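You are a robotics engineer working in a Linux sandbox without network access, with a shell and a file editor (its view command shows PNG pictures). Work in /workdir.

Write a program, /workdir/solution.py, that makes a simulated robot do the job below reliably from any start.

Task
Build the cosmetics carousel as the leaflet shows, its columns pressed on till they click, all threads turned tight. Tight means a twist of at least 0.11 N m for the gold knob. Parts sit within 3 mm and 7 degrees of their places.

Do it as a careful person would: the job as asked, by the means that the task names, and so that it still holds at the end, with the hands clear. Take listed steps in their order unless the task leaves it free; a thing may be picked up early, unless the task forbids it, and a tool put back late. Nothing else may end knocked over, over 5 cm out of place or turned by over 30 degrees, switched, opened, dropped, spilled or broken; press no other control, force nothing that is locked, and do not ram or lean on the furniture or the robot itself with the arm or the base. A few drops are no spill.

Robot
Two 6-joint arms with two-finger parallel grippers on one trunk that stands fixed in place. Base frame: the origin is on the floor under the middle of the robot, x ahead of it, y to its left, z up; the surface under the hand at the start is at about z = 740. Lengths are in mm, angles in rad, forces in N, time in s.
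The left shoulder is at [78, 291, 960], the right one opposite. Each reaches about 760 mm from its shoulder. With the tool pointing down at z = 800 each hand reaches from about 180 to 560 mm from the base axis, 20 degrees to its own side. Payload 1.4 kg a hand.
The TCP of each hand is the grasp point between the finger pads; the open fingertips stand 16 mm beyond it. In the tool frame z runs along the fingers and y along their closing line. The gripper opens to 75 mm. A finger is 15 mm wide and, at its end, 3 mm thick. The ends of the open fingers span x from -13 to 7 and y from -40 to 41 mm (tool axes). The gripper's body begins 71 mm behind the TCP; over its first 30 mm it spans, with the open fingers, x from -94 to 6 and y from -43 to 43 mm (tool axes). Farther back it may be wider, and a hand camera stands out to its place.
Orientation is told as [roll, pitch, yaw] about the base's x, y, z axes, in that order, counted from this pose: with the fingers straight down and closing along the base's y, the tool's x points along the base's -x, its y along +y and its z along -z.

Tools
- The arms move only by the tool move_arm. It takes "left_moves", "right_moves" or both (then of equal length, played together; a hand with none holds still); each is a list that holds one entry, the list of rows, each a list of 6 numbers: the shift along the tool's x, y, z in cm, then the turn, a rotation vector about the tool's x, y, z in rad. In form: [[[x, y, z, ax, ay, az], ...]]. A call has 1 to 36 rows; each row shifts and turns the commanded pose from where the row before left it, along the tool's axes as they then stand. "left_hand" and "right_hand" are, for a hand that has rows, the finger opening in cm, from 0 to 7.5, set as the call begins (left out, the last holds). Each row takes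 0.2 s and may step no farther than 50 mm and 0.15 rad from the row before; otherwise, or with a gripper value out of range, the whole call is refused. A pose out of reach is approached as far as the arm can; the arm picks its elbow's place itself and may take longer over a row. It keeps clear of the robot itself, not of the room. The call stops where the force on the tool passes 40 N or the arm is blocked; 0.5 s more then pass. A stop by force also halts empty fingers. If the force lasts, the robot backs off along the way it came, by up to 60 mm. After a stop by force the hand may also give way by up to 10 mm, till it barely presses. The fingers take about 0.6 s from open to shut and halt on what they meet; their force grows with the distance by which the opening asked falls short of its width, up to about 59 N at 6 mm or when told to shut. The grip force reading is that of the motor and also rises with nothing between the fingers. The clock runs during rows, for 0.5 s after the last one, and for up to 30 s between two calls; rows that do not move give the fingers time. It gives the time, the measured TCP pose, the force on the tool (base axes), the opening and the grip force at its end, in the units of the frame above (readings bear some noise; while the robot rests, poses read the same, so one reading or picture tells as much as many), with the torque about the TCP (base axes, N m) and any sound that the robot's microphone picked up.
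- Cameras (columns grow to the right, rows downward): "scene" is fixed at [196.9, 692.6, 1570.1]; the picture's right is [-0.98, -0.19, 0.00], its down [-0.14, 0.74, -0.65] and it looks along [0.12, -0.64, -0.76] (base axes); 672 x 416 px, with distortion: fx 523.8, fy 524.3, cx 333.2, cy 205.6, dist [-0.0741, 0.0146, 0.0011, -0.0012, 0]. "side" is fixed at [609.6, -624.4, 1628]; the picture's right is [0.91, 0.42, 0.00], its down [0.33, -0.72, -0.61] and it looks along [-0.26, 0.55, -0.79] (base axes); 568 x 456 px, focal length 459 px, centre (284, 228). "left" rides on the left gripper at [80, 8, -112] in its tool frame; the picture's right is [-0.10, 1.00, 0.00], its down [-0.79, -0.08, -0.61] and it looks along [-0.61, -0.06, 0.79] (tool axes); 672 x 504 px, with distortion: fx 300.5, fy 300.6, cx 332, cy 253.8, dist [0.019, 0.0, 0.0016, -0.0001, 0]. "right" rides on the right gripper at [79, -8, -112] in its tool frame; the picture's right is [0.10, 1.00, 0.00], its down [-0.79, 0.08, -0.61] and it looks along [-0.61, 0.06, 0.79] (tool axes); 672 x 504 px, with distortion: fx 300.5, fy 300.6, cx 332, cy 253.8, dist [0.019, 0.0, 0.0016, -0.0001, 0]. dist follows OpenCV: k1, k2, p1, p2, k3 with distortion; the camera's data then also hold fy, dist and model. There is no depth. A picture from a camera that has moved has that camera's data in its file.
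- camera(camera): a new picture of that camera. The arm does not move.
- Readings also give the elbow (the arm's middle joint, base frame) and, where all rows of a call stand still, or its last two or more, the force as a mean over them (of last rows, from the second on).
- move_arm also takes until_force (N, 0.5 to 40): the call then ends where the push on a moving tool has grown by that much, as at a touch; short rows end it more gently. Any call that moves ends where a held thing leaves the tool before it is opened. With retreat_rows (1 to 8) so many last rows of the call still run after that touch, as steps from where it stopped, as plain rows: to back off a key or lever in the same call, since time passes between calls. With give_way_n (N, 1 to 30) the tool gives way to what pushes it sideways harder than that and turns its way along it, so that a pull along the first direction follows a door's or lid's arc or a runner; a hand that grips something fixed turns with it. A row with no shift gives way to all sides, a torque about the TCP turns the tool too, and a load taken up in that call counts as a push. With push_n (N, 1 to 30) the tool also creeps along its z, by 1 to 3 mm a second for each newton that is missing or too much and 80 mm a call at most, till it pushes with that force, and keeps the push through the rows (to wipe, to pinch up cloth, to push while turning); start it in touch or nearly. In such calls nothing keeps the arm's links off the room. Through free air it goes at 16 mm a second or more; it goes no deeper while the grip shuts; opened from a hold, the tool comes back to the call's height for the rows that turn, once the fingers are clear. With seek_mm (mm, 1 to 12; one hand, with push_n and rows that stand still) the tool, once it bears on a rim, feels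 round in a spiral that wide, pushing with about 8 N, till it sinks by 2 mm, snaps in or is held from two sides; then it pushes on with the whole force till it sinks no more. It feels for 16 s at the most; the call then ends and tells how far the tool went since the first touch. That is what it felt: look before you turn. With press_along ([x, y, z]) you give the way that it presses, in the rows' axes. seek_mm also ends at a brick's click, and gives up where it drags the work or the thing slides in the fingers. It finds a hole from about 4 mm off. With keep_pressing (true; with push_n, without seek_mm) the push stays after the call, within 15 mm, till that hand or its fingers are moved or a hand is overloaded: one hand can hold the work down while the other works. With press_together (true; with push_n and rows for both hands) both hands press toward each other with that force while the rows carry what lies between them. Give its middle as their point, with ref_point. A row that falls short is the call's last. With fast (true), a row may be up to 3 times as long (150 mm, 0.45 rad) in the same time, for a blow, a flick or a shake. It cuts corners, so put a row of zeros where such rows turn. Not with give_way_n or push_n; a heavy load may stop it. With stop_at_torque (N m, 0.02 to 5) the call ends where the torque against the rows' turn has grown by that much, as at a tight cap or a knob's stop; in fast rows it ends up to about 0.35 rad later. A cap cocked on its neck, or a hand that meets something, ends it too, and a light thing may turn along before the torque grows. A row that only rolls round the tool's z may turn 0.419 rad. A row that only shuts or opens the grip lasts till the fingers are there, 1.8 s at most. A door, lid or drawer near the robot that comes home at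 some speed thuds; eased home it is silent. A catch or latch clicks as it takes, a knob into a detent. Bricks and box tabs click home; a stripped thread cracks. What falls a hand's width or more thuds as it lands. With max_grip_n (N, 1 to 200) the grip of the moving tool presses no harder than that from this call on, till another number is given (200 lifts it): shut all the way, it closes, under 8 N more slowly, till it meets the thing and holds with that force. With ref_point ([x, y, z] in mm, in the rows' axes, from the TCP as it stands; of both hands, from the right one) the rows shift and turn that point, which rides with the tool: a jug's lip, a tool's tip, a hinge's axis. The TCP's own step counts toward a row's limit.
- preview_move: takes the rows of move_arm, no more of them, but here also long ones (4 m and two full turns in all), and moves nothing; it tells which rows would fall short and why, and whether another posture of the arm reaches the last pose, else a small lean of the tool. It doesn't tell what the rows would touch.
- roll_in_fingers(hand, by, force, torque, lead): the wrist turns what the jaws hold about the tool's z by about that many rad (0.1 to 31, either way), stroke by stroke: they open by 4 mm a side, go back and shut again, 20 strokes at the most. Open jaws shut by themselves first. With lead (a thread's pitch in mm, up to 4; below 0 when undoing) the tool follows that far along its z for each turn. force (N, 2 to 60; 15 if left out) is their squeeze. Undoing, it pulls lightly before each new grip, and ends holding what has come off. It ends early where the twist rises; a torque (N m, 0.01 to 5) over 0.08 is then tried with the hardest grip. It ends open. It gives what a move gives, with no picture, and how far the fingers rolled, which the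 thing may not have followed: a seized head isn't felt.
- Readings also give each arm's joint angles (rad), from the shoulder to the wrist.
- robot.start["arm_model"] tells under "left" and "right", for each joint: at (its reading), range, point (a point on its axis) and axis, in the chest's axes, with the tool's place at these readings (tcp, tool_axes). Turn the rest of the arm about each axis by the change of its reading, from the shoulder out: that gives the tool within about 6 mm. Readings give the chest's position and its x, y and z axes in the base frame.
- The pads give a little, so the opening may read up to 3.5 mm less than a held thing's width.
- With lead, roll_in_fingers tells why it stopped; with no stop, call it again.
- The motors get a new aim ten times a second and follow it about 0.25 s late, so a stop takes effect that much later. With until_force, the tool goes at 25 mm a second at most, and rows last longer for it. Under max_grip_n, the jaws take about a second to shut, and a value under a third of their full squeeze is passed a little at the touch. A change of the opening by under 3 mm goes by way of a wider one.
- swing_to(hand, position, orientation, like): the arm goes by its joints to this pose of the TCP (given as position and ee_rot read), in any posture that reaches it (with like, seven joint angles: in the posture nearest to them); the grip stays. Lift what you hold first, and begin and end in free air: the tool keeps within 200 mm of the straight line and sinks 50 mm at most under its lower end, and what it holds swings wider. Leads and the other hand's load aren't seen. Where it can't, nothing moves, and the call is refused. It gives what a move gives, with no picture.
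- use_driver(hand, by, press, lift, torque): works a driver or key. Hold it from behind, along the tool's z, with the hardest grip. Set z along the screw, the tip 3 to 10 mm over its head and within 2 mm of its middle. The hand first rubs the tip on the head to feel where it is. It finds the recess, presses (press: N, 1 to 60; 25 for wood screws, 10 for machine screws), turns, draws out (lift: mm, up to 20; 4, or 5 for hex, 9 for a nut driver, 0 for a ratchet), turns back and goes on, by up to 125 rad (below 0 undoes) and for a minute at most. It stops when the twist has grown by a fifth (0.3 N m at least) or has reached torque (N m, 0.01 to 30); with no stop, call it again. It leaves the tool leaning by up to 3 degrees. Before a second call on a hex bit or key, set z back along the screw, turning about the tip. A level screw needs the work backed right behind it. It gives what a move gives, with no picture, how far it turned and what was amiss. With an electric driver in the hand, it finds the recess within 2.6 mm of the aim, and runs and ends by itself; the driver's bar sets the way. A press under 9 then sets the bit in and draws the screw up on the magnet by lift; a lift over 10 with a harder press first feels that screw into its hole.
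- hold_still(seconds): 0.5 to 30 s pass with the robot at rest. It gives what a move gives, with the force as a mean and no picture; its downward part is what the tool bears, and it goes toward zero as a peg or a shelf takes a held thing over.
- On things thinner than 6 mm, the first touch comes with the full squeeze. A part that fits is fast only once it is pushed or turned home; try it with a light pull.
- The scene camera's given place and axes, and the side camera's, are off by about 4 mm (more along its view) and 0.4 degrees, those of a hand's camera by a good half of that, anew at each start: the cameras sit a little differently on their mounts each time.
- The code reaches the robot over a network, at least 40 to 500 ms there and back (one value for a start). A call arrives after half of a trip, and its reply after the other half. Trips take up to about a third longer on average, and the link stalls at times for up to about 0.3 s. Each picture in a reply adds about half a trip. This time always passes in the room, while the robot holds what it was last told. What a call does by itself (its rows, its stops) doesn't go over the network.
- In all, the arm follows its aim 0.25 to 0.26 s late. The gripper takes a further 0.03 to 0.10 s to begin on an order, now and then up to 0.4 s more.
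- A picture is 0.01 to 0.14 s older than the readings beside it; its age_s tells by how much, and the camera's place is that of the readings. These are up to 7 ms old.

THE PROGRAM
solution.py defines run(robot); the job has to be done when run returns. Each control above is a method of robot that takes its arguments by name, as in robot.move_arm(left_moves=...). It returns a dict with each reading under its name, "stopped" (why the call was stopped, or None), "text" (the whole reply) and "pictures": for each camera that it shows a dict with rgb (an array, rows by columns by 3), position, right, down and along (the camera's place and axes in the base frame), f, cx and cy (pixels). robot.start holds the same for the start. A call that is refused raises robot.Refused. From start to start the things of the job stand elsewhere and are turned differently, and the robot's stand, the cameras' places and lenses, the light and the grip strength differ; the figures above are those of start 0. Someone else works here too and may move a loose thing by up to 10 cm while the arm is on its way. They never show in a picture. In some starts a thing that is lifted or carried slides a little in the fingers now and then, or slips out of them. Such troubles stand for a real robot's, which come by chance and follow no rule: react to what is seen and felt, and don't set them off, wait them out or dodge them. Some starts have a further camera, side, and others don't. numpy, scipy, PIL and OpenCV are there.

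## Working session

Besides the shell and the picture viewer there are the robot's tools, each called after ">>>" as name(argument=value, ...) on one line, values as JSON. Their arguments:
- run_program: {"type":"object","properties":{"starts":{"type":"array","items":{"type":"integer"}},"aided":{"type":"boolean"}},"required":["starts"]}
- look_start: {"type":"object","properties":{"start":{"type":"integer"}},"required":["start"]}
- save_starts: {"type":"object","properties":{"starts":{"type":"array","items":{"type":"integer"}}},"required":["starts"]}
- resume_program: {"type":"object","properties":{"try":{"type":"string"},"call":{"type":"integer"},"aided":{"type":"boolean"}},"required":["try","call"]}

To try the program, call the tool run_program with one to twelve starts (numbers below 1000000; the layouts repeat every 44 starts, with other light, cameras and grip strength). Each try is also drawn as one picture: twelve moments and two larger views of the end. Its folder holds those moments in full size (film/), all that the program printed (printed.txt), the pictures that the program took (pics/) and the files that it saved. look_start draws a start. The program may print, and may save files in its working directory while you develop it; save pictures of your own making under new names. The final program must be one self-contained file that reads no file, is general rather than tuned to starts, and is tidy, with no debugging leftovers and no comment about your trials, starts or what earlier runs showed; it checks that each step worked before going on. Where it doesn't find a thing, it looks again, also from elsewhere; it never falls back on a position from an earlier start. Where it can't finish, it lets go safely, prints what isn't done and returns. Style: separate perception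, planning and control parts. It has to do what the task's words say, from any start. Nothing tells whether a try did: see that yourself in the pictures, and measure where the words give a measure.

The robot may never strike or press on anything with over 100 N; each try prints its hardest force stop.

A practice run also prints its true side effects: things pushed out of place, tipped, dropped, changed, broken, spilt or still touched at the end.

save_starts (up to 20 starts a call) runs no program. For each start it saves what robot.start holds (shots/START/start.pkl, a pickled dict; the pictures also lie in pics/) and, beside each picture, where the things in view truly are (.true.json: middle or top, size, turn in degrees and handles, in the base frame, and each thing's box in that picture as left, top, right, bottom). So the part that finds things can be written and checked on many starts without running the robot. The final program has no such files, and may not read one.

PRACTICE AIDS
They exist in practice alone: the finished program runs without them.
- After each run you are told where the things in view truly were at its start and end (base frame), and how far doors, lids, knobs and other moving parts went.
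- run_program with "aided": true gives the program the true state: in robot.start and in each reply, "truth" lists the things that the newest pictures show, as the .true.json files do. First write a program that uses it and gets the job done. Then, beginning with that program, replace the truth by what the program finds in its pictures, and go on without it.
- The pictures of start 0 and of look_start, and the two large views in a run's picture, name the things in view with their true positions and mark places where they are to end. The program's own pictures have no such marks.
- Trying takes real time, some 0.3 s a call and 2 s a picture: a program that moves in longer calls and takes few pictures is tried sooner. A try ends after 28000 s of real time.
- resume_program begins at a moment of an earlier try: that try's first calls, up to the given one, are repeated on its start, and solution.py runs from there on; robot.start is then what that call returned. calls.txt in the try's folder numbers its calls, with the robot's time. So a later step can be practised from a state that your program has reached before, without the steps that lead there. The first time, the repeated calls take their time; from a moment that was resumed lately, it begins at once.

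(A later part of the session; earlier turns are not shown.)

```bash
cd /workdir; cat dev/src/e_planning.py
```

```text
# ======================================================================================
# Planning
# ======================================================================================

LEAFLET_GAP, LEAFLET_SLOPE, WALL_GAP = 38.0, 1.0, 170.0  # how the room closes in beyond the mat
BRUSH = 1.5  # how far a plan may take the fingertips into the mat or the table
BACK_OFF = 45.0  # how far the open hand stands back from a grip
LEAST_LIFT = 10.0  # how far the arm must at least be able to raise a loose thing
FLAT_GRIP = 5.5  # how far above its middle the fingers take a divider that lies flat
HEEDED = 30.0  # things farther off than this are no concern
REGRIP_COST = 6.0
STROKE_STEP = 0.1
RIM_RADIUS, RIM_HEIGHT, RIM_THICKNESS = 41.0, 1.0, 4.4  # where the brush plate is held; rather low, so as not to lift it


def opening(width):
    """How far the fingers open for a thing of this width."""
    return min(75.0, width + (17 if width > 10 else 13))


def symmetries(kind):
    return turn(Z, np.arange(0, 2 * np.pi - 0.01, kind.period or np.pi / 12))


def grips(kind):
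    """The ways to hold a kind of part: each a width, tool poses in the part's axes, and a drawback."""
    (height, width, _), (end, _, top) = kind.hold, kind.shape.corners.max(axis=0)
    all_round = pointing(0, np.radians(np.arange(-180, 180, 3.75 if kind is KNOB else 7.5))) @ shift(-PAD)
    from_above = all_round[all_round[:, 2, 2] < -0.3]
    ways = [(width, rise(height) @ (all_round if kind in (*COLUMNS, KNOB) else from_above), 0)]
    if kind in COLUMNS:
        ways += [(width, rise(0.6 * height) @ all_round, 0.2), (width, rise(6) @ all_round, 1),
                 (14, rise(top - 1.5) @ from_above, 1.5)]
    if kind in DIVIDERS:
        flat = shift([0, -FLAT_GRIP, top / 2]) @ turn(X, QUARTER)
        ways += [(width, shift([14 - end, 0, height + 2]) @ from_above, 0.5), (top, flat @ from_above[1::2], 3)]
    if kind is LOW_DIVIDER:
        ways.append((2 * end, flat @ turn(Z, QUARTER) @ from_above[1::2], 3))
    if kind is KNOB:
        ways.append((15, rise(2) @ all_round[all_round[:, 2, 2] > 0.6], 2))
    if kind is SHORT_COLUMN:
        end_to_end = shift(kind.shape.centre) @ turn(X, [[QUARTER], [-QUARTER]]) @ all_round
        ways.append((49, end_to_end.reshape(-1, 4, 4), 1))
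    return ways


def shortest_way(costs, start, goal):
    """The nodes along the cheapest way through a table of costs; None if there is no way."""
    total, before = dijkstra(np.where(np.isfinite(costs), costs + 1e-6, 0), indices=start, return_predecessors=True)
    if np.isinf(total[goal]):
        return None
    way = [goal]
    while way[0] != start:
        way.insert(0, before[way[0]])
    return way


@dataclass
class Transfer:
    """How to pick a thing up, and where to set it down for a new grip if it can't go straight home."""
    side: str
    grip: np.ndarray
    width: float
    skew: float = 0.0  # by how much the hand comes askew; the thing turns square as the fingers close
    spare: float = 0.0  # how much wider than usual the fingers open
    stopover: np.ndarray = None

    def tool(self, pose):
        """The tool's pose for taking the thing at this pose."""
        tool = pose @ self.grip
        return spun(tool, placed(tool, [PAD])[..., 0, :], self.skew) if self.skew else tool

    @property
    def span(self):
        return self.width + self.spare + 38 * abs(self.skew)


class Planner:
    """Chooses grips, postures and routes. It moves nothing."""

    def __init__(self, scene):
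        self.scene = scene
        self.ghosts = []
        self.shunned = {side: [] for side in SIDES}  # poses of the tool at which something went wrong

    @contextmanager
    def imagining(self, poses, ghosts=()):
        """Lets plans be made as if things had other poses, or further bodies stood there."""
        actual = {thing: thing.pose for thing in poses}
        for thing in poses:
            thing.pose = poses[thing]
        self.ghosts = list(ghosts)
        yield
        self.ghosts = []
        for thing in poses:
            thing.pose = actual[thing]

    def azimuth(self, side, point):
        return np.arctan2(*(point - origin(self.scene.linkages[side].base))[1::-1])

    def posture(self, side, radius, inward, height, heading=0.0, tilt=0.15):
        """A posture told from the arm's own base, with angles counted toward the robot's middle."""
        linkage, sense = self.scene.arms[side].nominal, -SIDES[side]
        over_base = shift([*origin(linkage.base)[:2], height]) @ turn(Z, sense * inward)
        return linkage.solve(over_base @ shift([radius, 0, 0]) @ pointing(sense * heading, tilt))

    def parked(self, side):
        return self.posture(side, 250, -0.5, 1030)

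    def overlook(self, side, spot, heading):
        """A posture well above everything from which the hand's camera has a spot of the table before it."""
        linkage = self.scene.arms[side].nominal
        for height, tilt in itertools.product((190, 270, 350), np.arange(0.1, 1.2, 0.1)):
            turned = pointing(self.azimuth(side, spot) + heading, tilt)
            q = linkage.solve(shift(spot) @ turned @ shift([30, 0, -height / np.cos(tilt) - 30 * np.tan(tilt)]))
            if joint_room(q) > 0.1 and self.room(*robot_balls(linkage, q, 75)).min() > 20:
                return q
        return self.parked(side)

    def room(self, centres, radii, ignore=()):
        """How far each ball stays from the table, the leaflets, the wall and the things."""
        mat, mat_pose = self.scene.mat
        height = centres[..., 2] - TABLE_TOP
        short = mat.corners[:, 0].max() - (centres - origin(mat_pose)) @ mat_pose[:3, 0]
        leaflet = (short + LEAFLET_GAP) * np.sin(LEAFLET_SLOPE) + height * np.cos(LEAFLET_SLOPE)
        room = np.min([height + BRUSH, leaflet, short + WALL_GAP], axis=0)
        for shape, pose in self.scene.bodies(but=ignore) + self.ghosts + [(mat, rise(-BRUSH) @ mat_pose)]:
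            corners, margin = placed(pose, shape.corners), (radii + HEEDED)[..., None]
            near = np.all((centres > corners.min(axis=0) - margin) & (centres < corners.max(axis=0) + margin), -1)
            if near.any():
                room[near] = np.minimum(room[near], shape.distance(placed(inverse(pose), centres[near])))
        return np.minimum(room - radii, HEEDED)

    def clearance(self, side, q, gap, load=None, ignore=(), other_q=None, berth=10):
        """How far each ball of an arm stays from everything, from a berth round the other arm, and from
        where the robot would stop it as too near itself."""
        arm, other = self.scene.arms[side], self.scene.arms[OTHER[side]]
        centres, radii = robot_balls(self.scene.linkages[side], q, gap, load)
        room = self.room(centres, radii, [*ignore, self.scene.held(side)])
        other_posture = (other.q, other.gap) if other_q is None else (other_q, 0)
        others, other_radii = robot_balls(self.scene.linkages[other.side], *other_posture)
        apart = (cdist(centres.reshape(-1, 3), others) - other_radii).min(axis=1).reshape(room.shape)
        as_read = PLATFORM.distance(robot_balls(arm.nominal, q, gap, load)[0]) - 5 * (radii < 15)
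        palm = PLATFORM.distance(placed(arm.nominal.tool(q), PALM)) - 12
        return np.concatenate([np.min([room, apart - radii - berth, as_read - radii], axis=0), palm], axis=-1)

    def strain(self, side, tools, gap, ignore=(), dip=0.2):
        """How awkward each pose of the tool is; infinite where the arm can't take it, or where the
        fingers point down by less than dip."""
        strain = np.full(tools.shape[:-2], np.inf)
        able = tools[..., 2, 2] < -dip
        q = self.scene.linkages[side].solve(tools[able])
        able[able] = within = joint_room(q) > 0.04
        q = q[within]
        cost = (np.arccos(-tools[able][:, 2, 2].clip(-1, 1)) / 0.7) ** 2 + 0.15 * norm(q[:, 4:]) ** 2
        cost += np.exp(-joint_room(q) / 0.15)
        cost += (6 + 18 * q[:, 3] ** 2) * np.exp((JOINT_LOW[2] - q[:, 2]) / 0.22)  # a stretched arm shakes
        for batch in batches(len(q), 250):
            room = self.clearance(side, q[batch], gap, None, ignore, self.parked(OTHER[side]))
            overlap = np.interp(room.min(axis=1), [-2.5, -0.5], [12, 0], left=np.inf)
            cost[batch] += overlap + 0.15 * np.exp(-room.clip(0) / 6).sum(axis=1)
        strain[able] = cost
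        return strain

    def handling(self, side, thing, tools, width, lift, dip=0.2):
        """How awkward it is to take or leave the thing with each pose of the tool."""
        cost = self.strain(side, tools, opening(width), [thing], dip)
        for station, gap in ((tools, width), (tools @ rise(-BACK_OFF), opening(width)), (rise(lift) @ tools, width)):
            able = np.isfinite(cost)
            cost[able] += 0.2 * self.strain(side, station[able], gap, [thing], dip)
        for tool in self.shunned[side]:
            cost += 4 * np.exp(-np.sum(((tools - tool) / [0.5, 0.5, 0.5, 80]) ** 2, axis=(-2, -1)))
        return cost

    def options(self, thing, places, lift, skew=0.0, roll=0.0, high=0.0):
        """The cost of each kind of grip at each place, and those grips as they suit the first place.
        The hand may come askew, or rolled about its own axis, or take hold higher up than it should."""
        costs, transfers = [], []
        turns = inverse(places[0]) @ rise(high) @ places[0] @ symmetries(thing.kind)
        for side, (width, poses, drawback) in itertools.product(SIDES, grips(thing.kind)):
            every = Transfer(side, turns @ poses[:, None] @ turn(Z, roll), width, skew * (width < 30))
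            cost = np.concatenate([self.handling(side, thing, every.tool(places[batch, None, None]), every.span, lift)
                                   for batch in batches(len(places), 12)])
            costs.append(cost.min(axis=2) + drawback + 4 * abs(skew) + 40 * abs(roll) + 0.4 * high)
            transfers += [replace(every, grip=alike[best]) for alike, best in zip(every.grip, cost[0].argmin(axis=1))]
        return np.hstack(costs), transfers

    def pickings(self, thing, lift, pressed=False):
        """The cost of each kind of grip on the thing where it is, and those grips. If there is none, the
        planner is pressed to consider poorer ones."""
        skews = rolls = highs = (0,)
        if thing.kind in COLUMNS:
            skews = (0, 0.35, -0.35) + int(abs(thing.pose[2, 2]) < 0.8) * (0.7, -0.7, 1, -1)
            highs = (0, 5) if lean_of(thing.pose) > 0.8 else (0,)
        if thing.kind is KNOB:
            highs = (0, 3.5)
        if pressed and thing.kind in (KNOB, *DIVIDERS):
            rolls, highs = 0.15 * np.arange(-4, 5), (0, 2, 3.5)
        costs, transfers = zip(*(self.options(thing, thing.pose[None], lift, *variant)
                                 for variant in itertools.product(skews, rolls, highs)))
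        costs = np.vstack(costs)
        if np.isinf(costs.min()) and not pressed and not thing.base:
            return self.pickings(thing, LEAST_LIFT, pressed=True)
        return costs.min(axis=0), [transfers[best][i] for i, best in enumerate(costs.argmin(axis=0))]

    def stopovers(self, thing):
        """Poses in which the thing could rest on free parts of the mat, in easy reach if possible."""
        mat, mat_pose = self.scene.mat
        size = thing.shape.size
        half_x, half_y = mat.corners.max(axis=0)[:2] - 0.5 * size - 15
        spots = placed(mat_pose, np.transpose(grid(np.linspace(-half_x, half_x, 21),
                                                   np.linspace(-half_y, half_y, 45), [MAT_TOP + 3])))
        free = np.min([shape.distance(placed(inverse(pose) @ rise([0, 25]), spots))
                       for shape, pose in self.scene.bodies(but=[thing]) + self.ghosts], axis=(0, 1)) - size
        chosen = []
        for side in 5 * list(SIDES):
            reach = norm((spots - origin(self.scene.linkages[side].base))[:, :2])
            merit = np.where(free > 4, np.minimum(free, 50) - 0.15 * np.abs(reach - 380), -np.inf)
            if free.max() > 4:
                chosen.append(spots[merit.argmax()] - 3 * UP)
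                free[norm(spots - chosen[-1]) < 80] = 0
        rests = resting(range(0, 360 if thing.kind in DIVIDERS else 90, 30))
        if thing.kind in (*COLUMNS, KNOB):
            rests = np.r_[rests, resting(AROUND[::2], [90]), resting(range(0, 90, 30), [180])]
        if thing.kind in DIVIDERS and lean_of(self.scene.pose(thing)) > 0.5:
            rests = np.r_[rests[:6], resting(AROUND[::2], [90], [0, 90])]
        return (shift(np.reshape(chosen, (-1, 1, 3))) @ grounded(thing.shape, rests)).reshape(-1, 4, 4)

    def transfer(self, thing, goals, lift):
        """The first step of the best way to bring the thing to one of the goals; None if there is none."""
        costs, transfers = self.pickings(thing, lift)
        places, costs = [thing.pose, goals[0]], np.array([costs, self.options(thing, goals, lift)[0].min(axis=0)])
        if costs.sum(axis=0).min() > (8 if thing.kind in DIVIDERS else 2) * REGRIP_COST:
            places = np.r_[places, self.stopovers(thing)]
            costs = np.r_[costs, self.options(thing, places, 25)[0][2:]]
        hops = np.array([(cost + costs).min(axis=1) for cost in costs]) + REGRIP_COST
        way = shortest_way(hops, 0, 1)
        if way is None:
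            return None
        best = transfers[np.argmin(costs[0] + costs[way[1]])]
        return replace(best, stopover=places[way[1]] if len(way) > 2 else None)

    def in_the_way(self, thing, tower):
        """Whether a tower that is yet to be built would cover the thing, or make it hard to take."""
        apart = norm(placed(inverse(tower[1]) @ thing.pose, thing.shape.corners)[:, :2]).min()
        with self.imagining({}, [tower]):
            later = self.pickings(thing, 25)[0].min()
        return apart < tower[0].corners[:, 0].max() + 7 or later > self.pickings(thing, 25)[0].min() + REGRIP_COST

    def feasible(self, thing, goals, lift, poses):
        """Whether a thing could be taken where it is and left at a goal, if others had these poses."""
        with self.imagining(poses):
            return np.isfinite(self.pickings(thing, lift)[0].min() + self.options(thing, goals, lift)[0].min())

    def asides(self, thing, tower):
        """Transfers to where the thing is out of the tower's way, those first that leave it handiest."""
        now, transfers = self.pickings(thing, 25)
        with self.imagining({}, [tower]):
            places = np.r_[[thing.pose], self.stopovers(thing)]
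            there = self.options(thing, places, 25)[0]
        costs = (now + there).min(axis=1) + there.min(axis=1) + REGRIP_COST * lean_of(places)
        return [replace(transfers[np.argmin(now + there[i])], stopover=places[i])
                for i in np.argsort(costs) if i and np.isfinite(costs[i])]

    def turning(self, thing, goals, lift, carousel):
        """The first part of a turn of the carousel that makes the thing's goals on it much easier to
        reach, and a grip on the carousel's top part to do that with; None if there is none."""
        top, centre = carousel[0], origin(carousel[0].pose)
        width, holds, _ = grips(top.kind)[0]
        holds = np.concatenate(symmetries(top.kind)[:, None] @ holds)
        sides = [side for side in SIDES if side != thing.holder]
        taking = None if thing.holder else self.pickings(thing, lift)[0]

        def turned(angle):
            return self.imagining({part: spun(part.pose, centre, angle) for part in carousel})

        def reaching(angle):
            with turned(angle):
                if thing.holder:
                    return self.leavings(thing, spun(goals, centre, angle), lift)[0].min()
                leaving = self.options(thing, spun(goals, centre, angle), lift)[0]
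                return min((taking + leaving).min(), 3 * (leaving.min() + REGRIP_COST))

        def holding(angle):
            with turned(angle):
                return np.array([self.handling(side, top, top.pose @ holds, width, 0) for side in sides])

        if reaching(0) < 1.3 * REGRIP_COST:
            return None
        whole = min(np.arange(-7, 8) * 0.42, key=lambda angle: reaching(angle) + abs(angle) + 2 * bool(angle))
        for angle in whole / np.arange(1, 5) if whole and np.isfinite(reaching(whole)) else ():
            costs = holding(0) + holding(angle / 2) + holding(angle)
            if costs.min() < 8 * REGRIP_COST:
                side, hold = np.unravel_index(costs.argmin(), costs.shape)
                return angle, Transfer(sides[side], holds[hold], width)
        return None

    def screwing(self, knob):
        """How one hand holds the brush plate by its rim while the other strokes the knob round as far as
        it can: the hold, and the stroke as the tool's poses about the knob's head. None if there is no way."""
        plate, head = knob.base, placed(knob.pose, [KNOB.hold[0] * UP])[0]
        heading, roll = grid(np.radians(AROUND), [QUARTER, -QUARTER])
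        pinches = rise(RIM_HEIGHT) @ pointing(heading, QUARTER) @ turn(Z, roll) @ shift(-PAD - RIM_RADIUS * UP)
        best, best_score = None, -np.inf
        for side, other in OTHER.items():
            headings = self.azimuth(side, head) + STROKE_STEP * np.arange(16, -17, -1)
            tilts = np.radians(np.arange(0, 76, 7.5))
            turns = pointing(headings, tilts[:, None]) @ shift(-MID_PAD)
            q = self.scene.linkages[side].solve(shift(head) @ turns)
            able = (joint_room(q) > 0.15) & (q[..., 2] > 0.7)
            holds = Transfer(other, pinches, RIM_THICKNESS, spare=10)
            costs = self.handling(other, plate, holds.tool(plate.pose), holds.span, 0, dip=-0.2)
            for pinch, cost in zip(pinches[np.isfinite(costs)], costs[np.isfinite(costs)]):
                free, holding = able.copy(), self.scene.linkages[other].solve(plate.pose @ pinch)
                free[able] = self.clearance(side, q[able], opening(KNOB.hold[1]), None, [knob], holding, 5).min(axis=1) > 3
                for tilt, row, free_row in zip(tilts, turns, free):
                    stretches = np.cumsum(~free_row)
                    stroke = row[free_row & (stretches == np.bincount(stretches, free_row).argmax())]
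                    score = np.log(len(stroke) + 1) - 0.5 * tilt ** 2 - 0.1 * cost
                    if len(stroke) > 6 and score > best_score:
                        best, best_score = (replace(holds, grip=pinch), stroke), score
        return best

    def leavings(self, thing, goals, lift):
        """The cost of leaving a held thing, as it sits in the fingers, in each way at each goal; and those poses."""
        poses = np.array(goals)[:, None] @ symmetries(thing.kind)
        width = self.scene.arms[thing.holder].gap + 2
        tools = poses @ inverse(thing.pose)
        return np.minimum(self.handling(thing.holder, thing, rise(3) @ tools, width, lift - 3),
                          self.strain(thing.holder, rise(lift) @ tools, width) + 30), poses

    def placing(self, thing, goals, lift):
        """The best of the goals for a held thing, and its index."""
        cost, poses = self.leavings(thing, goals, lift)
        best = np.unravel_index(cost.argmin(), cost.shape)
        return (poses[best], best[0]) if np.isfinite(cost[best]) else (None, None)

    def straight(self, side, q, by):
        """Postures that shift the tool along a straight line, as far as it reaches."""
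        linkage = self.scene.linkages[side]
        line = linkage.solve(shift(np.linspace(0, 1, 7)[:, None] * by) @ linkage.tool(q))
        return np.r_[[q], line[1:][np.cumprod(joint_room(line[1:]) > 0.02) > 0]]

    def route(self, side, goal, gap, sidesteps=(0,)):
        """Postures that lead the arm and what it holds to the goal, clear of everything; or None."""
        linkage, start = self.scene.linkages[side], self.scene.arms[side].q
        load = self.scene.held(side)
        nodes = [start, goal, self.parked(side)]
        detours = np.transpose(grid([0, -60, -150], sidesteps, [0, 35, 80, 150, 240]))[1:]
        for tool in linkage.tool(np.array([start, goal])):
            nodes.extend(linkage.solve(shift(placed(turn(Z, self.azimuth(side, origin(tool))), detours)) @ tool))
        nodes = np.array(nodes[:2] + [q for q in nodes[2:] if joint_room(q) > 0.04])
        tightest = min(0.0, self.clearance(side, nodes[:2], gap, load).min() - 1)
        lengths = cdist(*[nodes * [500, 500, 450, 250, 180, 100]] * 2)
        costs, checked = lengths + 60, set()
        while way := shortest_way(costs, 0, 1):
            unchecked = set(itertools.pairwise(way)) - checked
            if not unchecked:
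                return nodes[way[1:]]
            for a, b in unchecked:
                postures = np.linspace(nodes[a], nodes[b], int(lengths[a, b] / 15) + 3)
                room = self.clearance(side, postures, gap, load).min(axis=1)
                crowding = 25 * lengths[a, b] * np.mean((1 - room / HEEDED) ** 3)
                costs[a, b] += crowding if room.min() > tightest else np.inf
            checked |= unchecked
        return self.route(side, goal, gap, (0, -110, 110)) if len(sidesteps) == 1 else None

    def viewpoint(self, view, points, turns, near, used=(), along=np.zeros(3)):
        """A posture from which the hand that took this view would see the points well: with one of the
        tool's turns, not far from the posture near, away from eyes already used, and looking along a
        given line if it can. None if none does."""
        side, arm, linkage = view.side, self.scene.arms[view.side], self.scene.linkages[view.side]
        load, middle = self.scene.held(side), points.mean(axis=0)
        mask = view.beside_fingers.copy()
        if load:
            view.cover(mask, placed(linkage.tool(view.q) @ load.pose, load.shape.corners))
        mask = cv2.blur(mask, (41, 41), borderType=cv2.BORDER_CONSTANT)
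        across, down, distance = grid([-0.75, -0.4, 0, 0.4, 0.75], [-0.55, -0.3, 0], [170, 220, 280, 360, 460])
        sights = unit(np.c_[across, down, np.ones(len(down))]) * distance[:, None]
        tools = (shift(middle) @ turns[:, None] @ shift(-placed(linkage.mount, sights))).reshape(-1, 4, 4)
        q = linkage.solve(tools)
        q = q[joint_room(q) > 0.06]
        q = q[self.clearance(side, q, arm.gap, load, berth=45).min(axis=1, initial=HEEDED) > 18]
        if not len(q):
            return None
        cameras, other = linkage.camera(q), self.scene.arms[OTHER[side]]
        eyes = origin(cameras)
        shown = sample(mask, view.project(placed(view.pose @ inverse(cameras), points)))
        shown *= ~behind(*robot_balls(self.scene.linkages[other.side], other.q, other.gap), eyes, points)
        cost = norm(eyes - middle) / 300 + 0.35 * norm(q - near) - 1.5 * np.abs(unit(eyes - middle) @ along)
        for eye in used:
            cost += 1.5 * np.exp(-(norm(unit(eyes - middle) - unit(eye - middle)) / 0.3) ** 2)
        best = np.argsort(cost - 3 * shown.mean(axis=1))[:60]
        for i, (shape, pose) in itertools.product(best, self.scene.bodies(but=[load])):
            if shape.distance(placed(inverse(pose), [middle]))[0] > 5:
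                local = placed(inverse(pose), np.r_[[eyes[i]], points])
                shown[i] *= ~shape.hides(local[0], local[1:])
        if not load:
            cost[best] += 2 * (self.clearance(side, np.linspace(arm.q, q[best], 8)[2:], arm.gap).min(axis=(0, 2)) < 5)
        return q[min(best, key=lambda i: cost[i] - 3 * shown[i].mean())]

    def last_turns(self, side, carried, goal, girth):
        """How the shoulder's lift and the wrist alone must turn to bring a pose that the tool carries
        to the goal. girth tells how much its turn about the upright counts."""
        arm, linkage = self.scene.arms[side], self.scene.linkages[side]
        joints, weight = [1, 3, 4, 5], np.array([1, 1, 1, 10, 10, girth])
        change = np.zeros(6)
        for _ in range(3):
            pose = linkage.tool(arm.q + change, arm.slack) @ carried
            rows = linkage.jacobian(arm.q + change, origin(pose))[:, joints] * weight[:, None]
            miss = twist_between(pose, goal) * weight
            change[joints] += np.linalg.solve(rows.T @ rows + 25 * np.eye(4), rows.T @ miss - 25 * change[joints])
        return change
```

```bash
cd /workdir; sed -n 1,330p dev/src/f_control.py
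```

```text
# ======================================================================================
# Control
# ======================================================================================

ROW_SHIFT, ROW_TURN, CALL_ROWS = 48.0, 0.145, 36
FRICTION = np.array([9.7, 5.9, 8.0, 15, 16.5, 17.5]) / 1e3  # how far a moving joint trails its aim
LOAD_FRICTION = np.array([0, 1.63, 1.8, 4, 4, 0]) / 1e3  # and how much more for each N m that it bears
PULSE_GAIN = np.array([0.8, 0.8, 0.8, 1.25, 1.25, 1.25])
GRIP_TOLERANCE = np.array([1, 0.004, 1, 0.005, 0.005, 0.012])
HOVER, ENTERED = 6.0, 4.0  # how far a part is above its entry before it goes in, and below it once it is caught
EMPTY_GAP = 1.5
LIGHT_FORCE, CLICK_FORCES = 4.0, (8, 13, 18, 24)
KNOB_SEAT = 19.85  # its height on the brush plate
THREAD_LENGTH, THREAD_TURN = 7.5, 38.0  # how far it sinks on its stud, and in how many rad
LAST_TURN = 2.5  # this much of that is done in short steps, feeling for the seat
SCREWING_GRIP, TIGHTENING_GRIP = 14, 26  # these slip before the thread can strip
TIGHT = 0.16  # N m
SEARCH_PATTERN = [(0, 0), (0, 0), (0, 1), (0, -1), (1, 0), (-1, 0)]


class Trouble(Exception):
    """A step did not work."""


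def turn_left(knob):
    """How far the knob has yet to turn, going by its height."""
    return (knob.seat[2, 3] - KNOB_SEAT) / THREAD_LENGTH * THREAD_TURN


class Arm:
    """Drives one arm by its joints, making up for their friction."""

    def __init__(self, robot, side, sounds):
        self.robot, self.side, self.sounds = robot, side, sounds
        self.nominal = Linkage(side)
        self.friction_trim = np.zeros((2, 6))  # for turning up and down
        self.pulse_trim = np.zeros((2, 6))
        self.load = 0.0
        self.slack = np.zeros(6)
        self.q = None
        self.read(robot.start)
        self.aim = self.q.copy()

    def read(self, reply):
        """Takes the readings from a reply. The pose tells the joints more finely than they do."""
        self.sounds.append(str(reply.get("heard")))
        pose = shift(reply[f"{self.side}_position"])
        pose[:3, :3] = Rotation.from_euler("xyz", reply[f"{self.side}_ee_rot"]).as_matrix()
        pose = pose @ pointing(0, 0)
        j, s = reply[f"{self.side}_joint angles"], -SIDES[self.side]
        q = np.array([s * j[0], j[1], j[3], j[4], s * (j[5] - QUARTER), s * j[6]])
        weight = np.repeat([0.02, 2.5], 3)
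        rows = self.nominal.jacobian(q, origin(pose)) * weight[:, None]
        miss = twist_between(self.nominal.tool(q), pose) * weight
        q = q + np.linalg.solve(rows.T @ rows + np.eye(6), rows.T @ miss)
        if self.q is not None:
            self.slack = np.clip(self.slack + (q - self.q) / 0.003, -1, 1)
        self.q = q
        self.gap, self.torque = reply[f"{self.side}_finger_gap"], reply[f"{self.side}_wrist_torque"]

    def resync(self):
        """Makes the commanded pose known again. Rows are steps, so their small errors add up."""
        q = self.q
        pose = self.nominal.tool(q) @ inverse(pointing(0, 0))
        angles = Rotation.from_matrix(pose[:3, :3]).as_euler("xyz")
        with suppress(self.robot.Refused):
            self.read(self.robot.swing_to(hand=self.side, position=origin(pose).tolist(), orientation=angles.tolist()))
            self.aim = q

    def steps(self, aims):
        """The tool's step from each aim to the next, in its own axes, and each one's size in rows."""
        poses = self.nominal.tool(np.array(aims))
        steps = twist_between(np.eye(4), inverse(poses[:-1]) @ poses[1:])
        return steps, np.maximum(norm(steps[:, :3]) / ROW_SHIFT, norm(steps[:, 3:]) / ROW_TURN)

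    def bearing(self, q, force):
        """How far the aim must lead each joint for the fingertips to push with this force."""
        pad = placed(self.nominal.tool(q), [PAD])[0]
        return force @ self.nominal.jacobian(q, pad)[:3] / 1e3 / STIFFNESS

    def play(self, aims, gap=None, **options):
        """Commands one set of joint angles a row."""
        aims = [q + self.bearing(q, self.load * UP) for q in aims]
        rows = [self.aim]
        for aim, size in zip(aims, self.steps([self.aim, *aims])[1]):
            rows.extend(np.linspace(rows[-1], aim, int(1.2 * size if size > 1 else 0) + 2)[1:])
        steps = self.steps(rows)[0] * np.repeat([0.1, 1], 3)
        if gap is not None:
            options[f"{self.side}_hand"] = float(np.clip(gap, 0, 75)) / 10
        for batch in batches(len(steps), CALL_ROWS):
            options[f"{self.side}_moves"] = [steps[batch].tolist()]
            reply = self.robot.move_arm(**options)
            self.read(reply)
            if reply["stopped"] or any("out of reach" in key for key in reply):
                self.aim = self.q
                self.resync()
                raise Trouble(f"the {self.side} arm stopped: {reply['stopped'] or 'out of reach'}")
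        self.aim = rows[-1]

    def friction(self, q, way):
        """How far the aim must lead each joint to keep it going this way."""
        lead = FRICTION + LOAD_FRICTION * np.abs(gravity_load(q))
        return way * (lead + np.where(way > 0, *self.friction_trim))

    def follow(self, legs, gap=None):
        """Runs along legs, each a list of postures and a pace, and comes to rest unstrained."""
        path = [self.q]
        for postures, pace in legs:
            postures = np.array([path[-1], *postures])
            sizes = np.maximum(self.steps(postures)[1],
                               np.abs(np.diff(postures, axis=0)).max(axis=1) / 0.16)
            along = np.r_[0, np.cumsum(sizes + 1e-6)]
            count = int(1.5 * along[-1] / pace) + 2
            eased = along[-1] * (1 - np.cos(np.linspace(0, np.pi, count + 1)[1:])) / 2
            path.extend(np.transpose([np.interp(eased, along, joint) for joint in postures.T]))
        path = np.array(path)
        way, ways, ahead = np.zeros(6), [], path[-1]
        for q in path[-2::-1]:
            way = np.where(np.abs(ahead - q) > 0.003, np.sign(ahead - q), way)
            ahead = np.clip(ahead, q - 0.003, q + 0.003)
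            ways.insert(0, way)
        for i in range(1, len(ways)):
            ways[i] = np.where(ways[i] == 0, ways[i - 1], ways[i])
        aims = path[1:] + self.friction(path[1:], np.array(ways))
        self.play([self.q + 0.9 * self.friction(self.q, ways[0]), *aims, aims[-1], path[-1]], gap)
        way = ways[-1]
        far = np.max((path[-1] - path[-12:]) * way, axis=0) > 0.02
        self.slack = np.where(far, way, self.slack)
        lag = np.clip((path[-1] - self.q) * way, -0.006, 0.006) * far
        self.friction_trim += 0.25 * lag * np.array([way > 0, way < 0])
        self.friction_trim = np.clip(self.friction_trim, -0.008, 0.008)

    def lower(self, angle, tolerance):
        """Turns the shoulder alone down by an angle, aiming farther if it falls short."""
        goal = self.q[1] + angle
        for aim in (goal, goal + 2 * tolerance):
            if self.q[1] < goal - tolerance:
                self.follow([([np.r_[self.q[0], aim, self.q[2:]]], 0.06)])

    def nudge(self, change, tolerance):
        """Turns joints by a few mrad with short pulses. Friction holds the others where they are."""
        goal, wanted = self.q + change, change != 0
        self.pulse_trim *= 0.8
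        for _ in range(5):
            before, left = self.q, (goal - self.q) * wanted
            way = np.sign(left) * (np.abs(left) > tolerance)
            if not way.any() or np.abs(goal - self.q)[~wanted].max() > 0.008:
                return
            lead = 0.8 * self.friction(before, way) + way * np.where(way > 0, *self.pulse_trim)
            pulse = before + lead + PULSE_GAIN * left * np.abs(way)
            self.play([pulse, pulse, before + left * np.abs(way)])
            short = np.clip((goal - self.q) * way, -0.004, 0.004) + 0.002 * ((self.q - before) * way < 0.0005)
            self.pulse_trim = np.clip(self.pulse_trim + 0.6 * short * [way > 0, way < 0], -0.01, 0.012)

    def press(self, q, force):
        """Builds up a force from the posture q and keeps it on."""
        aim = q + self.bearing(q, force)
        self.play([*np.linspace(self.aim, aim, 5)[1:], aim])

    def relax(self):
        self.play(np.linspace(self.aim, self.q, 4)[1:])

    def stroke(self, postures, push, pace):
        """Turns what the fingers hold while pushing it down; gives the twist that resists at the end."""
        self.load = -push
        self.follow([(postures, pace)])
        self.load = 0.0
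        return self.torque[2]

    def grip(self, gap, force=200):
        """Opens or shuts the fingers with the arm at rest."""
        self.read(self.robot.move_arm(**{f"{self.side}_moves": [[[0] * 6]], f"{self.side}_hand": gap / 10},
                                      max_grip_n=force))

    def picture(self):
        reply = self.robot.camera(camera=self.side)
        self.sounds.append(str(reply.get("heard")))
        return reply["pictures"][self.side]


class Hands:
    """The things that the two hands can do: go, look, take, set down, fit."""

    def __init__(self, robot):
        self.sounds = []
        self.arms = {side: Arm(robot, side, self.sounds) for side in SIDES}
        self.scene = Scene(self.arms, robot.start["pictures"])
        self.planner = Planner(self.scene)
        self.views = {}
        self.watcher = None  # the hand that stands watching the other one at work
        self.screwed, self.tight = 0.0, False  # how far the knob has been turned, and whether it is tight
        for side in SIDES:
            self.scene.find_fingers(side, robot.start["pictures"][side])

    def go(self, side, q, gap=None, then=()):
        """Takes an arm to a posture by a free route, and on along further legs."""
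        arm = self.arms[side]
        if q is None or joint_room(q) < 0.02:
            raise Trouble(f"the {side} arm does not reach that far")
        route = self.planner.route(side, q, max(arm.gap, gap or 0))
        if route is None or self.planner.clearance(side, q, arm.gap if gap is None else gap, berth=0).min() < -5:
            self.planner.shunned[side].append(self.scene.linkages[side].tool(q))
            raise Trouble(f"the {side} arm finds no free way")
        pace = 0.65 if self.scene.held(side) else 0.9
        self.watcher = None if self.watcher == side else self.watcher
        arm.resync()
        arm.follow([([stop], pace) for stop in route] + list(then), gap)

    def park(self, side):
        q, self.watcher = self.planner.parked(side), None
        if np.abs(q - self.arms[side].q).max() > 0.1:
            self.go(side, q)

    def free_side(self, point):
        """The empty hand that is nearer to a point."""
        return min(SIDES, key=lambda side: bool(self.scene.held(side)) - SIDES[side] * point[1] / 1e4)

    def slide(self, side, by, pace=0.3):
        arm = self.arms[side]
        arm.follow([(self.planner.straight(side, arm.q, by), pace)])

    def look(self, side):
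        """Takes a picture and learns from it, after one from the other hand if that is watching."""
        if self.watcher == OTHER[side]:
            self.look(self.watcher)
        self.views[side] = view = self.scene.view(side, self.arms[side].picture())
        self.scene.observe(view)
        return view

    def survey(self):
        """Looks over the table with both hands; learns the arms' errors and where everything is."""
        scene, planner, views = self.scene, self.planner, []

        def picture_from(side, q, gap):
            self.arms[side].follow([([q], 0.8)], gap)
            picture = self.arms[side].picture()
            scene.find_fingers(side, picture)
            self.views[side] = scene.view(side, picture)
            views.append(self.views[side])

        for side in SIDES:
            picture_from(side, planner.posture(side, 280, -0.25, 1000, 0, -0.08), 75)
        for side in SIDES:
            picture_from(side, planner.posture(side, 330, 0.85, 990, -0.5, 0), 75)
            picture_from(side, planner.posture(side, 250, 0.5, 980, 0.3, -0.2), 0)
            picture_from(side, planner.posture(side, 300, 0.0, 990, -0.3, 0.1), 0)
        scene.mat = find_mat(views)
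        if scene.mat is None:
            raise Trouble("the mat with the parts is not in sight")
        for side, sense in SIDES.items():
            for x, y, heading in ((70, 250, -0.3), (90, 40, -0.4), (-50, 120, 0.5)):
                spot = placed(scene.mat[1], [[x, sense * y, MAT_TOP]])[0]
                picture_from(side, planner.overlook(side, spot, -sense * heading), 0)
            self.arms[side].follow([([planner.parked(side)], 0.8)])
        views.sort(key=lambda view: view.side)
        scene.calibrate(views)
        loose = [thing for thing in scene.things if not thing.base]
        scene.search([thing for thing in loose if thing.shape.size > 50], views)
        scene.mat = find_mat(views)
        scene.search([thing for thing in loose if thing.lost], views)

    def find(self, thing):
        """Looks for a lost thing: round where it was last seen, then all over the table."""
        scene, views, sightings = self.scene, [], 0
        spots = [] if thing.pose is None else [origin(thing.pose) * [1, 1, 0] + MAT_TOP * UP] * 3
        table = placed(scene.mat[1], np.transpose(grid([-100, 110], [-390, -130, 130, 390], [MAT_TOP])))
        spots += sorted(table, key=lambda spot: norm(spot - spots[0]) if spots else spot[1])
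        for spot, heading in zip(spots, itertools.cycle([0.7, -0.7, 0])):
            side = self.free_side(spot)
            with suppress(Trouble):
                self.park(OTHER[side])
                self.go(side, self.planner.overlook(side, spot, heading), 0)
                views.append(self.look(side))
                sightings = sightings + 1 if thing.seen else 0
                if sightings == 2 or len(views) > 1 and scene.search([thing], views[-5:], spot):
                    return scene.level(thing)
        for lost in scene.stack(thing):
            lost.pose, lost.seen = None, False
        raise Trouble(f"the {thing.kind.name} is nowhere to be seen")

    def look_closer(self, side, thing, used, along=np.zeros(3)):
        """Looks at a thing from another place than the eyes already used, if the hand can get to one."""
        pose, view = self.scene.pose(thing), self.views[side]
        turns = pointing(*grid(self.planner.azimuth(side, origin(pose)) + np.array([-0.7, 0, 0.7]), [0.1, 0.6, 1.1]))
        with suppress(Trouble):
            self.go(side, self.planner.viewpoint(view, placed(pose, thing.shape.corners), turns,
                                                 self.arms[side].q, used, along))
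            self.look(side)

    def watch(self, thing):
        """Has the free hand watch a held thing from the side, which shows best how it sits in the fingers."""
        side = thing.holder
        self.scene.loosen([thing], 0.35 * SLIDE)
        self.look_closer(OTHER[side], thing, [self.views[side].eye], self.scene.tool(side)[:3, 1])
        self.watcher = OTHER[side] if thing.seen else None

    def poise(self, thing, transfer):
        """Brings the open hand to just before its grip on a thing; gives the tool's pose for that grip."""
        goal = transfer.tool(thing.pose)
        ready = self.scene.linkages[transfer.side].solve(goal @ rise(-BACK_OFF))
        self.go(transfer.side, ready, opening(transfer.span))
        return goal

    def clasp(self, thing, transfer, force=200):
        """Closes a hand's fingers on a thing where it is; gives its pose in the tool's axes just before."""
        side, scene = transfer.side, self.scene
        arm = self.arms[side]
        for _ in range(2):
            aimed = self.poise(thing, transfer)
            if not thing.base:
                scene.loosen([thing], [1, 1, 0.1, 0.002, 0.002, 1 / thing.shape.size])
            eye = self.look(side).eye
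            if not thing.confirmed and not thing.misses:
                self.look_closer(side, thing, [eye])
                aimed = self.poise(thing, transfer) if thing.confirmed else None
            if not thing.confirmed:
                thing.misses += 2
                raise Trouble(f"the {thing.kind.name} is not where it was")
            goal = transfer.tool(thing.pose)
            if norm(origin(goal - aimed)) < 8:
                break
        q = scene.linkages[side].solve(goal)
        if joint_room(q) < 0.02:
            raise Trouble(f"the {thing.kind.name} is out of reach")
        arm.follow([(self.planner.straight(side, q, -0.7 * BACK_OFF * goal[:3, 2])[::-1], 0.22)])
        arrived = norm(origin(scene.tool(side) - goal)) < 10
        if arrived:
            arm.nudge(self.planner.last_turns(side, shift(PAD), goal @ shift(PAD), 30), GRIP_TOLERANCE)
        if arrived and thing.kind in DIVIDERS and transfer.width > thing.kind.hold[1]:
            arm.press(arm.q, -LIGHT_FORCE * UP)
```

```bash
cd /workdir; sed -n 330,645p dev/src/f_control.py
```

```text
            arm.press(arm.q, -LIGHT_FORCE * UP)
            arm.relax()
        lying = inverse(scene.tool(side)) @ goal @ inverse(transfer.grip)
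        if arrived:
            arm.grip(0, force)
        self.touched(thing)
        any_grip_will_do = thing.kind is KNOB and transfer.stopover is not None
        if not max(EMPTY_GAP, 0 if any_grip_will_do else transfer.width - 4.5) < arm.gap < transfer.width + 2:
            scene.loosen([thing], np.repeat([2, 2 / thing.shape.size], 3))
            self.let_go(side, transfer.span)
            raise Trouble(f"the fingers did not close on the {thing.kind.name}")
        return lying

    def take(self, thing, transfer):
        """Picks a thing up and measures how it sits in the fingers."""
        side, pinched = transfer.side, inverse(transfer.grip)
        self.park(OTHER[side])
        lying = self.clasp(thing, transfer)
        slip = lever(origin(pinched), PAD) @ twist_between(pinched, lying) * [1, 0, 1, 0, 1, 0]
        thing.holder, thing.base, self.arms[side].load = side, None, thing.kind.hold[2]
        self.scene.put(thing, twisted(pinched, lever(PAD, origin(pinched)) @ slip), [0.8, 0.5, 0.7, 0.012, 0.03, 0.012])
        self.slide(side, 35 * UP, 0.25)
        self.look(side)
        self.check_held(thing)

    def check_held(self, thing):
        """Raises Trouble if the readings or the pictures say that the thing has left its place in the fingers."""
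        if thing.lost and self.arms[thing.holder].gap > EMPTY_GAP:
            self.watch(thing)
            self.park(OTHER[thing.holder])
        if thing.lost or self.arms[thing.holder].gap < EMPTY_GAP:
            raise Trouble(f"the {thing.kind.name} has slipped")

    def unhand(self, thing):
        """Takes in that a thing is no longer held."""
        pose = thing.base.pose @ thing.seat if thing.base else self.scene.pose(thing)
        self.arms[thing.holder].load, thing.holder = 0.0, None
        self.scene.put(thing, pose, [1, 1, 1.5, 0.03, 0.03, 0.04])

    def let_go(self, side, width=0):
        """Opens the fingers, backs away and looks at what was left."""
        arm, thing, tool = self.arms[side], self.scene.held(side), self.scene.tool(side)
        if thing:
            self.unhand(thing)
        arm.grip(opening(max(arm.gap + 1, width)))
        self.slide(side, -BACK_OFF * tool[:3, 2])
        self.look(side)

    def recover(self):
        """After a step went wrong: takes in what has fallen, and draws the hands clear."""
        for side, arm in self.arms.items():
            self.planner.shunned[side].append(self.scene.tool(side))
            thing = self.scene.held(side)
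            if thing and arm.gap < EMPTY_GAP:
                self.unhand(thing)
                self.scene.fall(thing)
                thing = None
            arm.load = thing.kind.hold[2] if thing else 0.0
            if self.planner.clearance(side, arm.q, arm.gap, thing).min() < 5:
                with suppress(Trouble):
                    arm.relax()
                    self.slide(side, 30 * UP, 0.2) if thing else self.let_go(side)

    def set_down(self, thing, places):
        """Sets a held thing down on the mat, at the handiest of the places."""
        side = thing.holder
        self.park(OTHER[side])
        pose = self.planner.placing(thing, places, 20)[0]
        if pose is None:
            raise Trouble(f"the {thing.kind.name} can't be set down there")
        q = self.scene.linkages[side].solve(rise(-1) @ pose @ inverse(thing.pose))
        line = self.planner.straight(side, q, 25 * UP)[::-1]
        self.go(side, line[0], then=[(line, 0.15)])
        self.arms[side].press(q, -2.5 * UP)
        self.arms[side].relax()
        self.let_go(side)
        self.scene.level(thing)

    def home(self, thing, base, seat):
        """Where a held thing belongs, turned as it is held as far as its symmetry allows."""
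        period = thing.kind.period if base.kind.period else 0
        return turned_like(base.pose @ seat, self.scene.pose(thing), period)

    def entry(self, side, joint, seat):
        """How a part stands on its base as it begins to go in. The shoulder lowers it on a slant, so a
        divider on the near side has its inner end raised, to pass the hub."""
        place = joint.base.pose @ seat
        near = place[:3, 0] @ unit(origin(self.scene.linkages[side].base - place)) > 0.2
        return seat @ rise(joint.depth) @ (rise(1.5) @ turn(Y, 0.05) if near and joint.kind in DIVIDERS else np.eye(4))

    def hover(self, thing, entry, height=HOVER):
        """Brings a held thing to just over its entry, so that lowering the shoulder alone takes it there."""
        side = thing.holder
        linkage = self.scene.linkages[side]
        q = linkage.solve(entry @ inverse(thing.pose))
        if joint_room(q) < 0:
            raise Trouble(f"the place of the {thing.kind.name} is out of reach")
        q[1] += height / linkage.jacobian(q, origin(entry))[2, 1]
        line = self.planner.straight(side, q, 22 * UP)[::-1]
        self.go(side, line[0], then=[(line, 0.15)])

    def line_up(self, thing, joint, seat, offset):
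        """Looks and corrects till the hovering thing is in line with its seat; gives the shoulder's
        turn that then brings it to the entry."""
        side = thing.holder
        arm, tolerance = self.arms[side], joint.play / np.array([1, 1, 1, 500, 600, 200])
        for attempt in range(8):
            self.look(side)
            self.check_held(thing)
            if joint.base.lost:
                raise Trouble(f"the {joint.base.kind.name} is not where it was")
            entry = self.home(thing, joint.base, self.entry(side, joint, seat @ shift([*offset, 0])))
            change = self.planner.last_turns(side, thing.pose, entry, joint.girth)
            if np.abs(change[3:]).max() > 0.035 or change[1] < 0.003 or attempt == 4:
                self.slide(side, 12 * UP)
                self.hover(thing, entry, HOVER + 1.5 + attempt)
            elif not thing.misses:
                arm.nudge(change * [0, 0, 0, 1, 1, 1], tolerance)
                left = self.planner.last_turns(side, thing.pose, entry, joint.girth)
                if np.all(np.abs(left) + 0.15 * np.abs(change) < (1.5 + 0.3 * attempt) * tolerance):
                    return left[1]
        raise Trouble(f"the {thing.kind.name} can't be lined up")

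    def short_of(self, thing, joint, seat):
        """How far a held thing is above its seat; for a divider, its higher end."""
        pose = inverse(joint.base.pose @ seat) @ self.scene.pose(thing)
        return pose[2, 3] + abs(pose[2, 0]) * joint.girth * (thing.kind in DIVIDERS)

    def insert(self, thing, joint, seat, offset):
        """Lowers a hovering thing into its seat; tells whether it went in."""
        side = thing.holder
        lower = self.line_up(thing, joint, seat, offset)
        arm, linkage = self.arms[side], self.scene.linkages[side]
        sink = -linkage.jacobian(arm.q, origin(self.scene.pose(thing)))[2, 1]
        arm.lower(lower + ENTERED / sink, 1.2 / sink)
        home, pose = self.home(thing, joint.base, seat @ rise(-1)), self.scene.pose(thing)
        if thing.kind in DIVIDERS:
            home = shift(origin(home - pose)) @ pose
        seated = linkage.solve(home @ inverse(thing.pose))
        if joint_room(seated) < 0:
            raise Trouble(f"the place of the {thing.kind.name} is out of reach")
        arm.follow([([seated], 0.08)])
        self.scene.loosen([thing], [0.3, 0.1, 0.3, 0.003, 0.02, 0.003])
        self.touched(joint.base)
        if thing.kind is KNOB:
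            arm.press(seated, -LIGHT_FORCE * UP)
            arm.relax()
        if thing.kind is KNOB or self.watcher:
            self.look(side)
        return self.short_of(thing, joint, seat) < max(2, joint.depth - 4.5)

    def fit(self, thing, joint):
        """Puts a held thing into one of the joint's seats and keeps hold of it; gives that seat."""
        side, scene = thing.holder, self.scene
        self.park(OTHER[side])
        pose, index = self.planner.placing(thing, joint.base.pose @ joint.seats, joint.depth + HOVER)
        if pose is None:
            raise Trouble(f"the {thing.kind.name} can't be put in with this grip")
        seat = joint.seats[index]
        if thing.shape.size > 50:
            tool = pose @ rise(joint.depth + 30) @ inverse(thing.pose)
            below = joint.base if joint.base.shape.size > 50 else joint.base.base
            q = self.planner.viewpoint(self.views[side], placed(below.pose, below.shape.corners),
                                       shift(-origin(tool))[None] @ tool,
                                       scene.linkages[side].solve(pose @ rise(joint.depth) @ inverse(thing.pose)))
            if q is not None:
                self.go(side, q)
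                self.look(side)
                self.check_held(thing)
        period = thing.kind.period if joint.base.kind.period else 0
        self.hover(thing, turned_like(joint.base.pose @ self.entry(side, joint, seat), pose, period))
        if thing.kind in DIVIDERS:
            self.watch(thing)
        for offset in joint.play * np.array(SEARCH_PATTERN):
            if self.insert(thing, joint, seat, offset):
                return inverse(joint.base.pose) @ self.home(thing, joint.base, seat)
            self.slide(side, (joint.depth + 18 - self.short_of(thing, joint, seat)) * UP, 0.15)
            self.watch(thing)
            self.hover(thing, self.home(thing, joint.base, self.entry(side, joint, seat)))
            self.look(OTHER[side])
        raise Trouble(f"the {thing.kind.name} does not go in")

    def touched(self, thing):
        """Allows that a thing, and each one that it sits on, gave way a little."""
        while thing:
            spin = 0.05 if thing.kind is LARGE_TRAY else 0.005
            self.scene.loosen(self.scene.stack(thing), [0.4, 0.4, 0.1, 0.002, 0.002, spin])
            thing = thing.base

    def all_clicked(self):
        """Whether each built-in column was heard to click, and again after it was heard to come loose."""
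        heard = " ".join(self.sounds)
        built = [thing for thing in self.scene.things if thing.kind in COLUMNS and thing.base]
        return heard.count("snap") - heard.count("pop") >= len(built)

    def press_till_clicked(self, side, q):
        """Presses down the middle of the carousel, ever harder, till all its columns have clicked."""
        for force in CLICK_FORCES:
            self.arms[side].press(q, -force * UP)
            if self.all_clicked():
                break
        self.arms[side].relax()

    def push_home(self, thing, joint, seat):
        """Presses an inserted thing down, lets go of it and checks that it sits."""
        side = thing.holder
        arm = self.arms[side]
        q = self.planner.straight(side, arm.q, -np.clip(self.short_of(thing, joint, seat), 0, 5) * UP)[-1]
        thing.base, thing.seat = joint.base, seat
        with suppress(Trouble):
            if thing.kind in (*ASIDE, KNOB):
                arm.press(q, -LIGHT_FORCE * UP)
                arm.relax()
            else:
                self.press_till_clicked(side, q)
        self.let_go(side)
        self.check_seat(side, thing)
        if thing.kind in COLUMNS and not self.all_clicked():
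            thing.base = None
            raise Trouble(f"the {thing.kind.name} did not click")

    def check_seat(self, side, thing):
        """Raises Trouble unless the newest picture, or one from elsewhere, shows the thing in its seat."""
        eyes = []
        while not (thing.seen and thing.seated):
            if len(eyes) == 2:
                thing.base, thing.misses = None, 0 if thing.seen else 2
                raise Trouble(f"the {thing.kind.name} does not sit in its place")
            eyes.append(self.views[side].eye)
            self.look_closer(side, thing, eyes)

    def turn_carousel(self, carousel, angle, transfer):
        """Turns the built parts on their foot by the topmost one, which comes first."""
        side, scene = transfer.side, self.scene
        self.park(OTHER[side])
        self.clasp(carousel[0], transfer)
        centre = origin(carousel[0].pose)
        arc = scene.linkages[side].solve(spun(scene.tool(side), centre, np.linspace(0, angle, 9)))
        arc = arc[np.cumprod(joint_room(arc) > 0) > 0]
        self.arms[side].follow([(arc, 0.4)])
        scene.spin(carousel, angle * (len(arc) - 1) / 8)
        self.let_go(side)

    def stroking(self, side, knob, turns):
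        """The postures in which a hand holds the knob with each of the tool's turns."""
        head = placed(knob.base.pose @ knob.seat, [KNOB.hold[0] * UP])[0]
        postures = self.scene.linkages[side].solve(shift(head) @ turns)
        if np.sum(joint_room(postures) > 0.03) < 2:
            raise Trouble("the gold knob is out of reach")
        return postures[joint_room(postures) > 0.03]

    def turn_knob(self, side, knob, turns):
        """Takes the open hand back round the knob, grips it and makes one stroke: a brisk one while the
        knob is far from its seat, else in short steps. Tells whether the knob has got tight."""
        arm, postures = self.arms[side], self.stroking(side, knob, turns)
        to_go = np.clip(THREAD_TURN - self.screwed, turn_left(knob) - 4, turn_left(knob) + LAST_TURN)
        free_steps = min(int((to_go - LAST_TURN) / STROKE_STEP), len(postures) - 1)
        arm.resync()
        arm.follow([(postures[norm(postures - arm.q).argmin()::-1], 0.95)])
        arm.grip(0, SCREWING_GRIP if free_steps > 4 else TIGHTENING_GRIP)
        if arm.gap < KNOB.hold[1] - 4.5:
            raise Trouble("the fingers did not close on the gold knob")
        steps = resisted = 0
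        if free_steps > 4:
            steps = free_steps
            arm.stroke(postures[:steps + 1], 3, 0.85)
        while free_steps <= 4 and steps < len(postures) - 2 and resisted < 2:
            steps += 2 - resisted
            resisted = resisted + 1 if arm.stroke(postures[steps - 1:steps + 1], 1.5, 0.6) > TIGHT else 0
        self.screwed += steps * STROKE_STEP
        arm.relax()
        arm.grip(opening(KNOB.hold[1]))
        self.follow_knob(side, knob, steps * STROKE_STEP)
        return resisted == 2

    def follow_knob(self, side, knob, angle):
        """Takes in that the knob has been turned by an angle, and looks how far it has sunk."""
        knob.pose = knob.pose @ rise(-min(angle, turn_left(knob)) / THREAD_TURN * THREAD_LENGTH)
        self.touched(knob)
        self.scene.loosen([knob], [0.3, 0.3, 1, 0.005, 0.005, 0])
        self.look(side)
        knob.seat = rise(np.clip((inverse(knob.base.pose) @ knob.pose)[2, 3], KNOB_SEAT, KNOB_SEAT + THREAD_LENGTH))
        if knob.lost:
            raise Trouble("the gold knob is not on its stud")

    def screw_on(self, knob, hold, turns):
        """Holds the brush plate, screws the knob down with the other hand and turns it tight."""
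        side = OTHER[hold.side]
        self.park(side)
        self.clasp(knob.base, hold)
        self.scene.put(knob, knob.base.pose @ knob.seat, [0.7, 0.7, 1, 0.01, 0.01, 0])
        grip = inverse(knob.pose) @ shift(placed(knob.pose, [KNOB.hold[0] * UP])[0]) @ turns[len(turns) // 2]
        self.clasp(knob, Transfer(side, grip, KNOB.hold[1]), SCREWING_GRIP)
        self.arms[side].grip(opening(KNOB.hold[1]))
        limit = self.screwed + 1.2 * turn_left(knob) + 3 * LAST_TURN
        while not self.turn_knob(side, knob, turns):
            if self.screwed > limit:
                raise Trouble("the gold knob does not get tight")
        self.tight = True
        self.let_go(side)
        self.let_go(hold.side, hold.span)

    def press_down(self, top, transfer):
        """Presses the whole carousel together by its top part."""
        side = transfer.side
        self.park(OTHER[side])
        self.clasp(top, transfer)
        with suppress(Trouble):
            self.press_till_clicked(side, self.arms[side].q)
        self.let_go(side)
        if not self.all_clicked():
            raise Trouble("a column has come loose")
```

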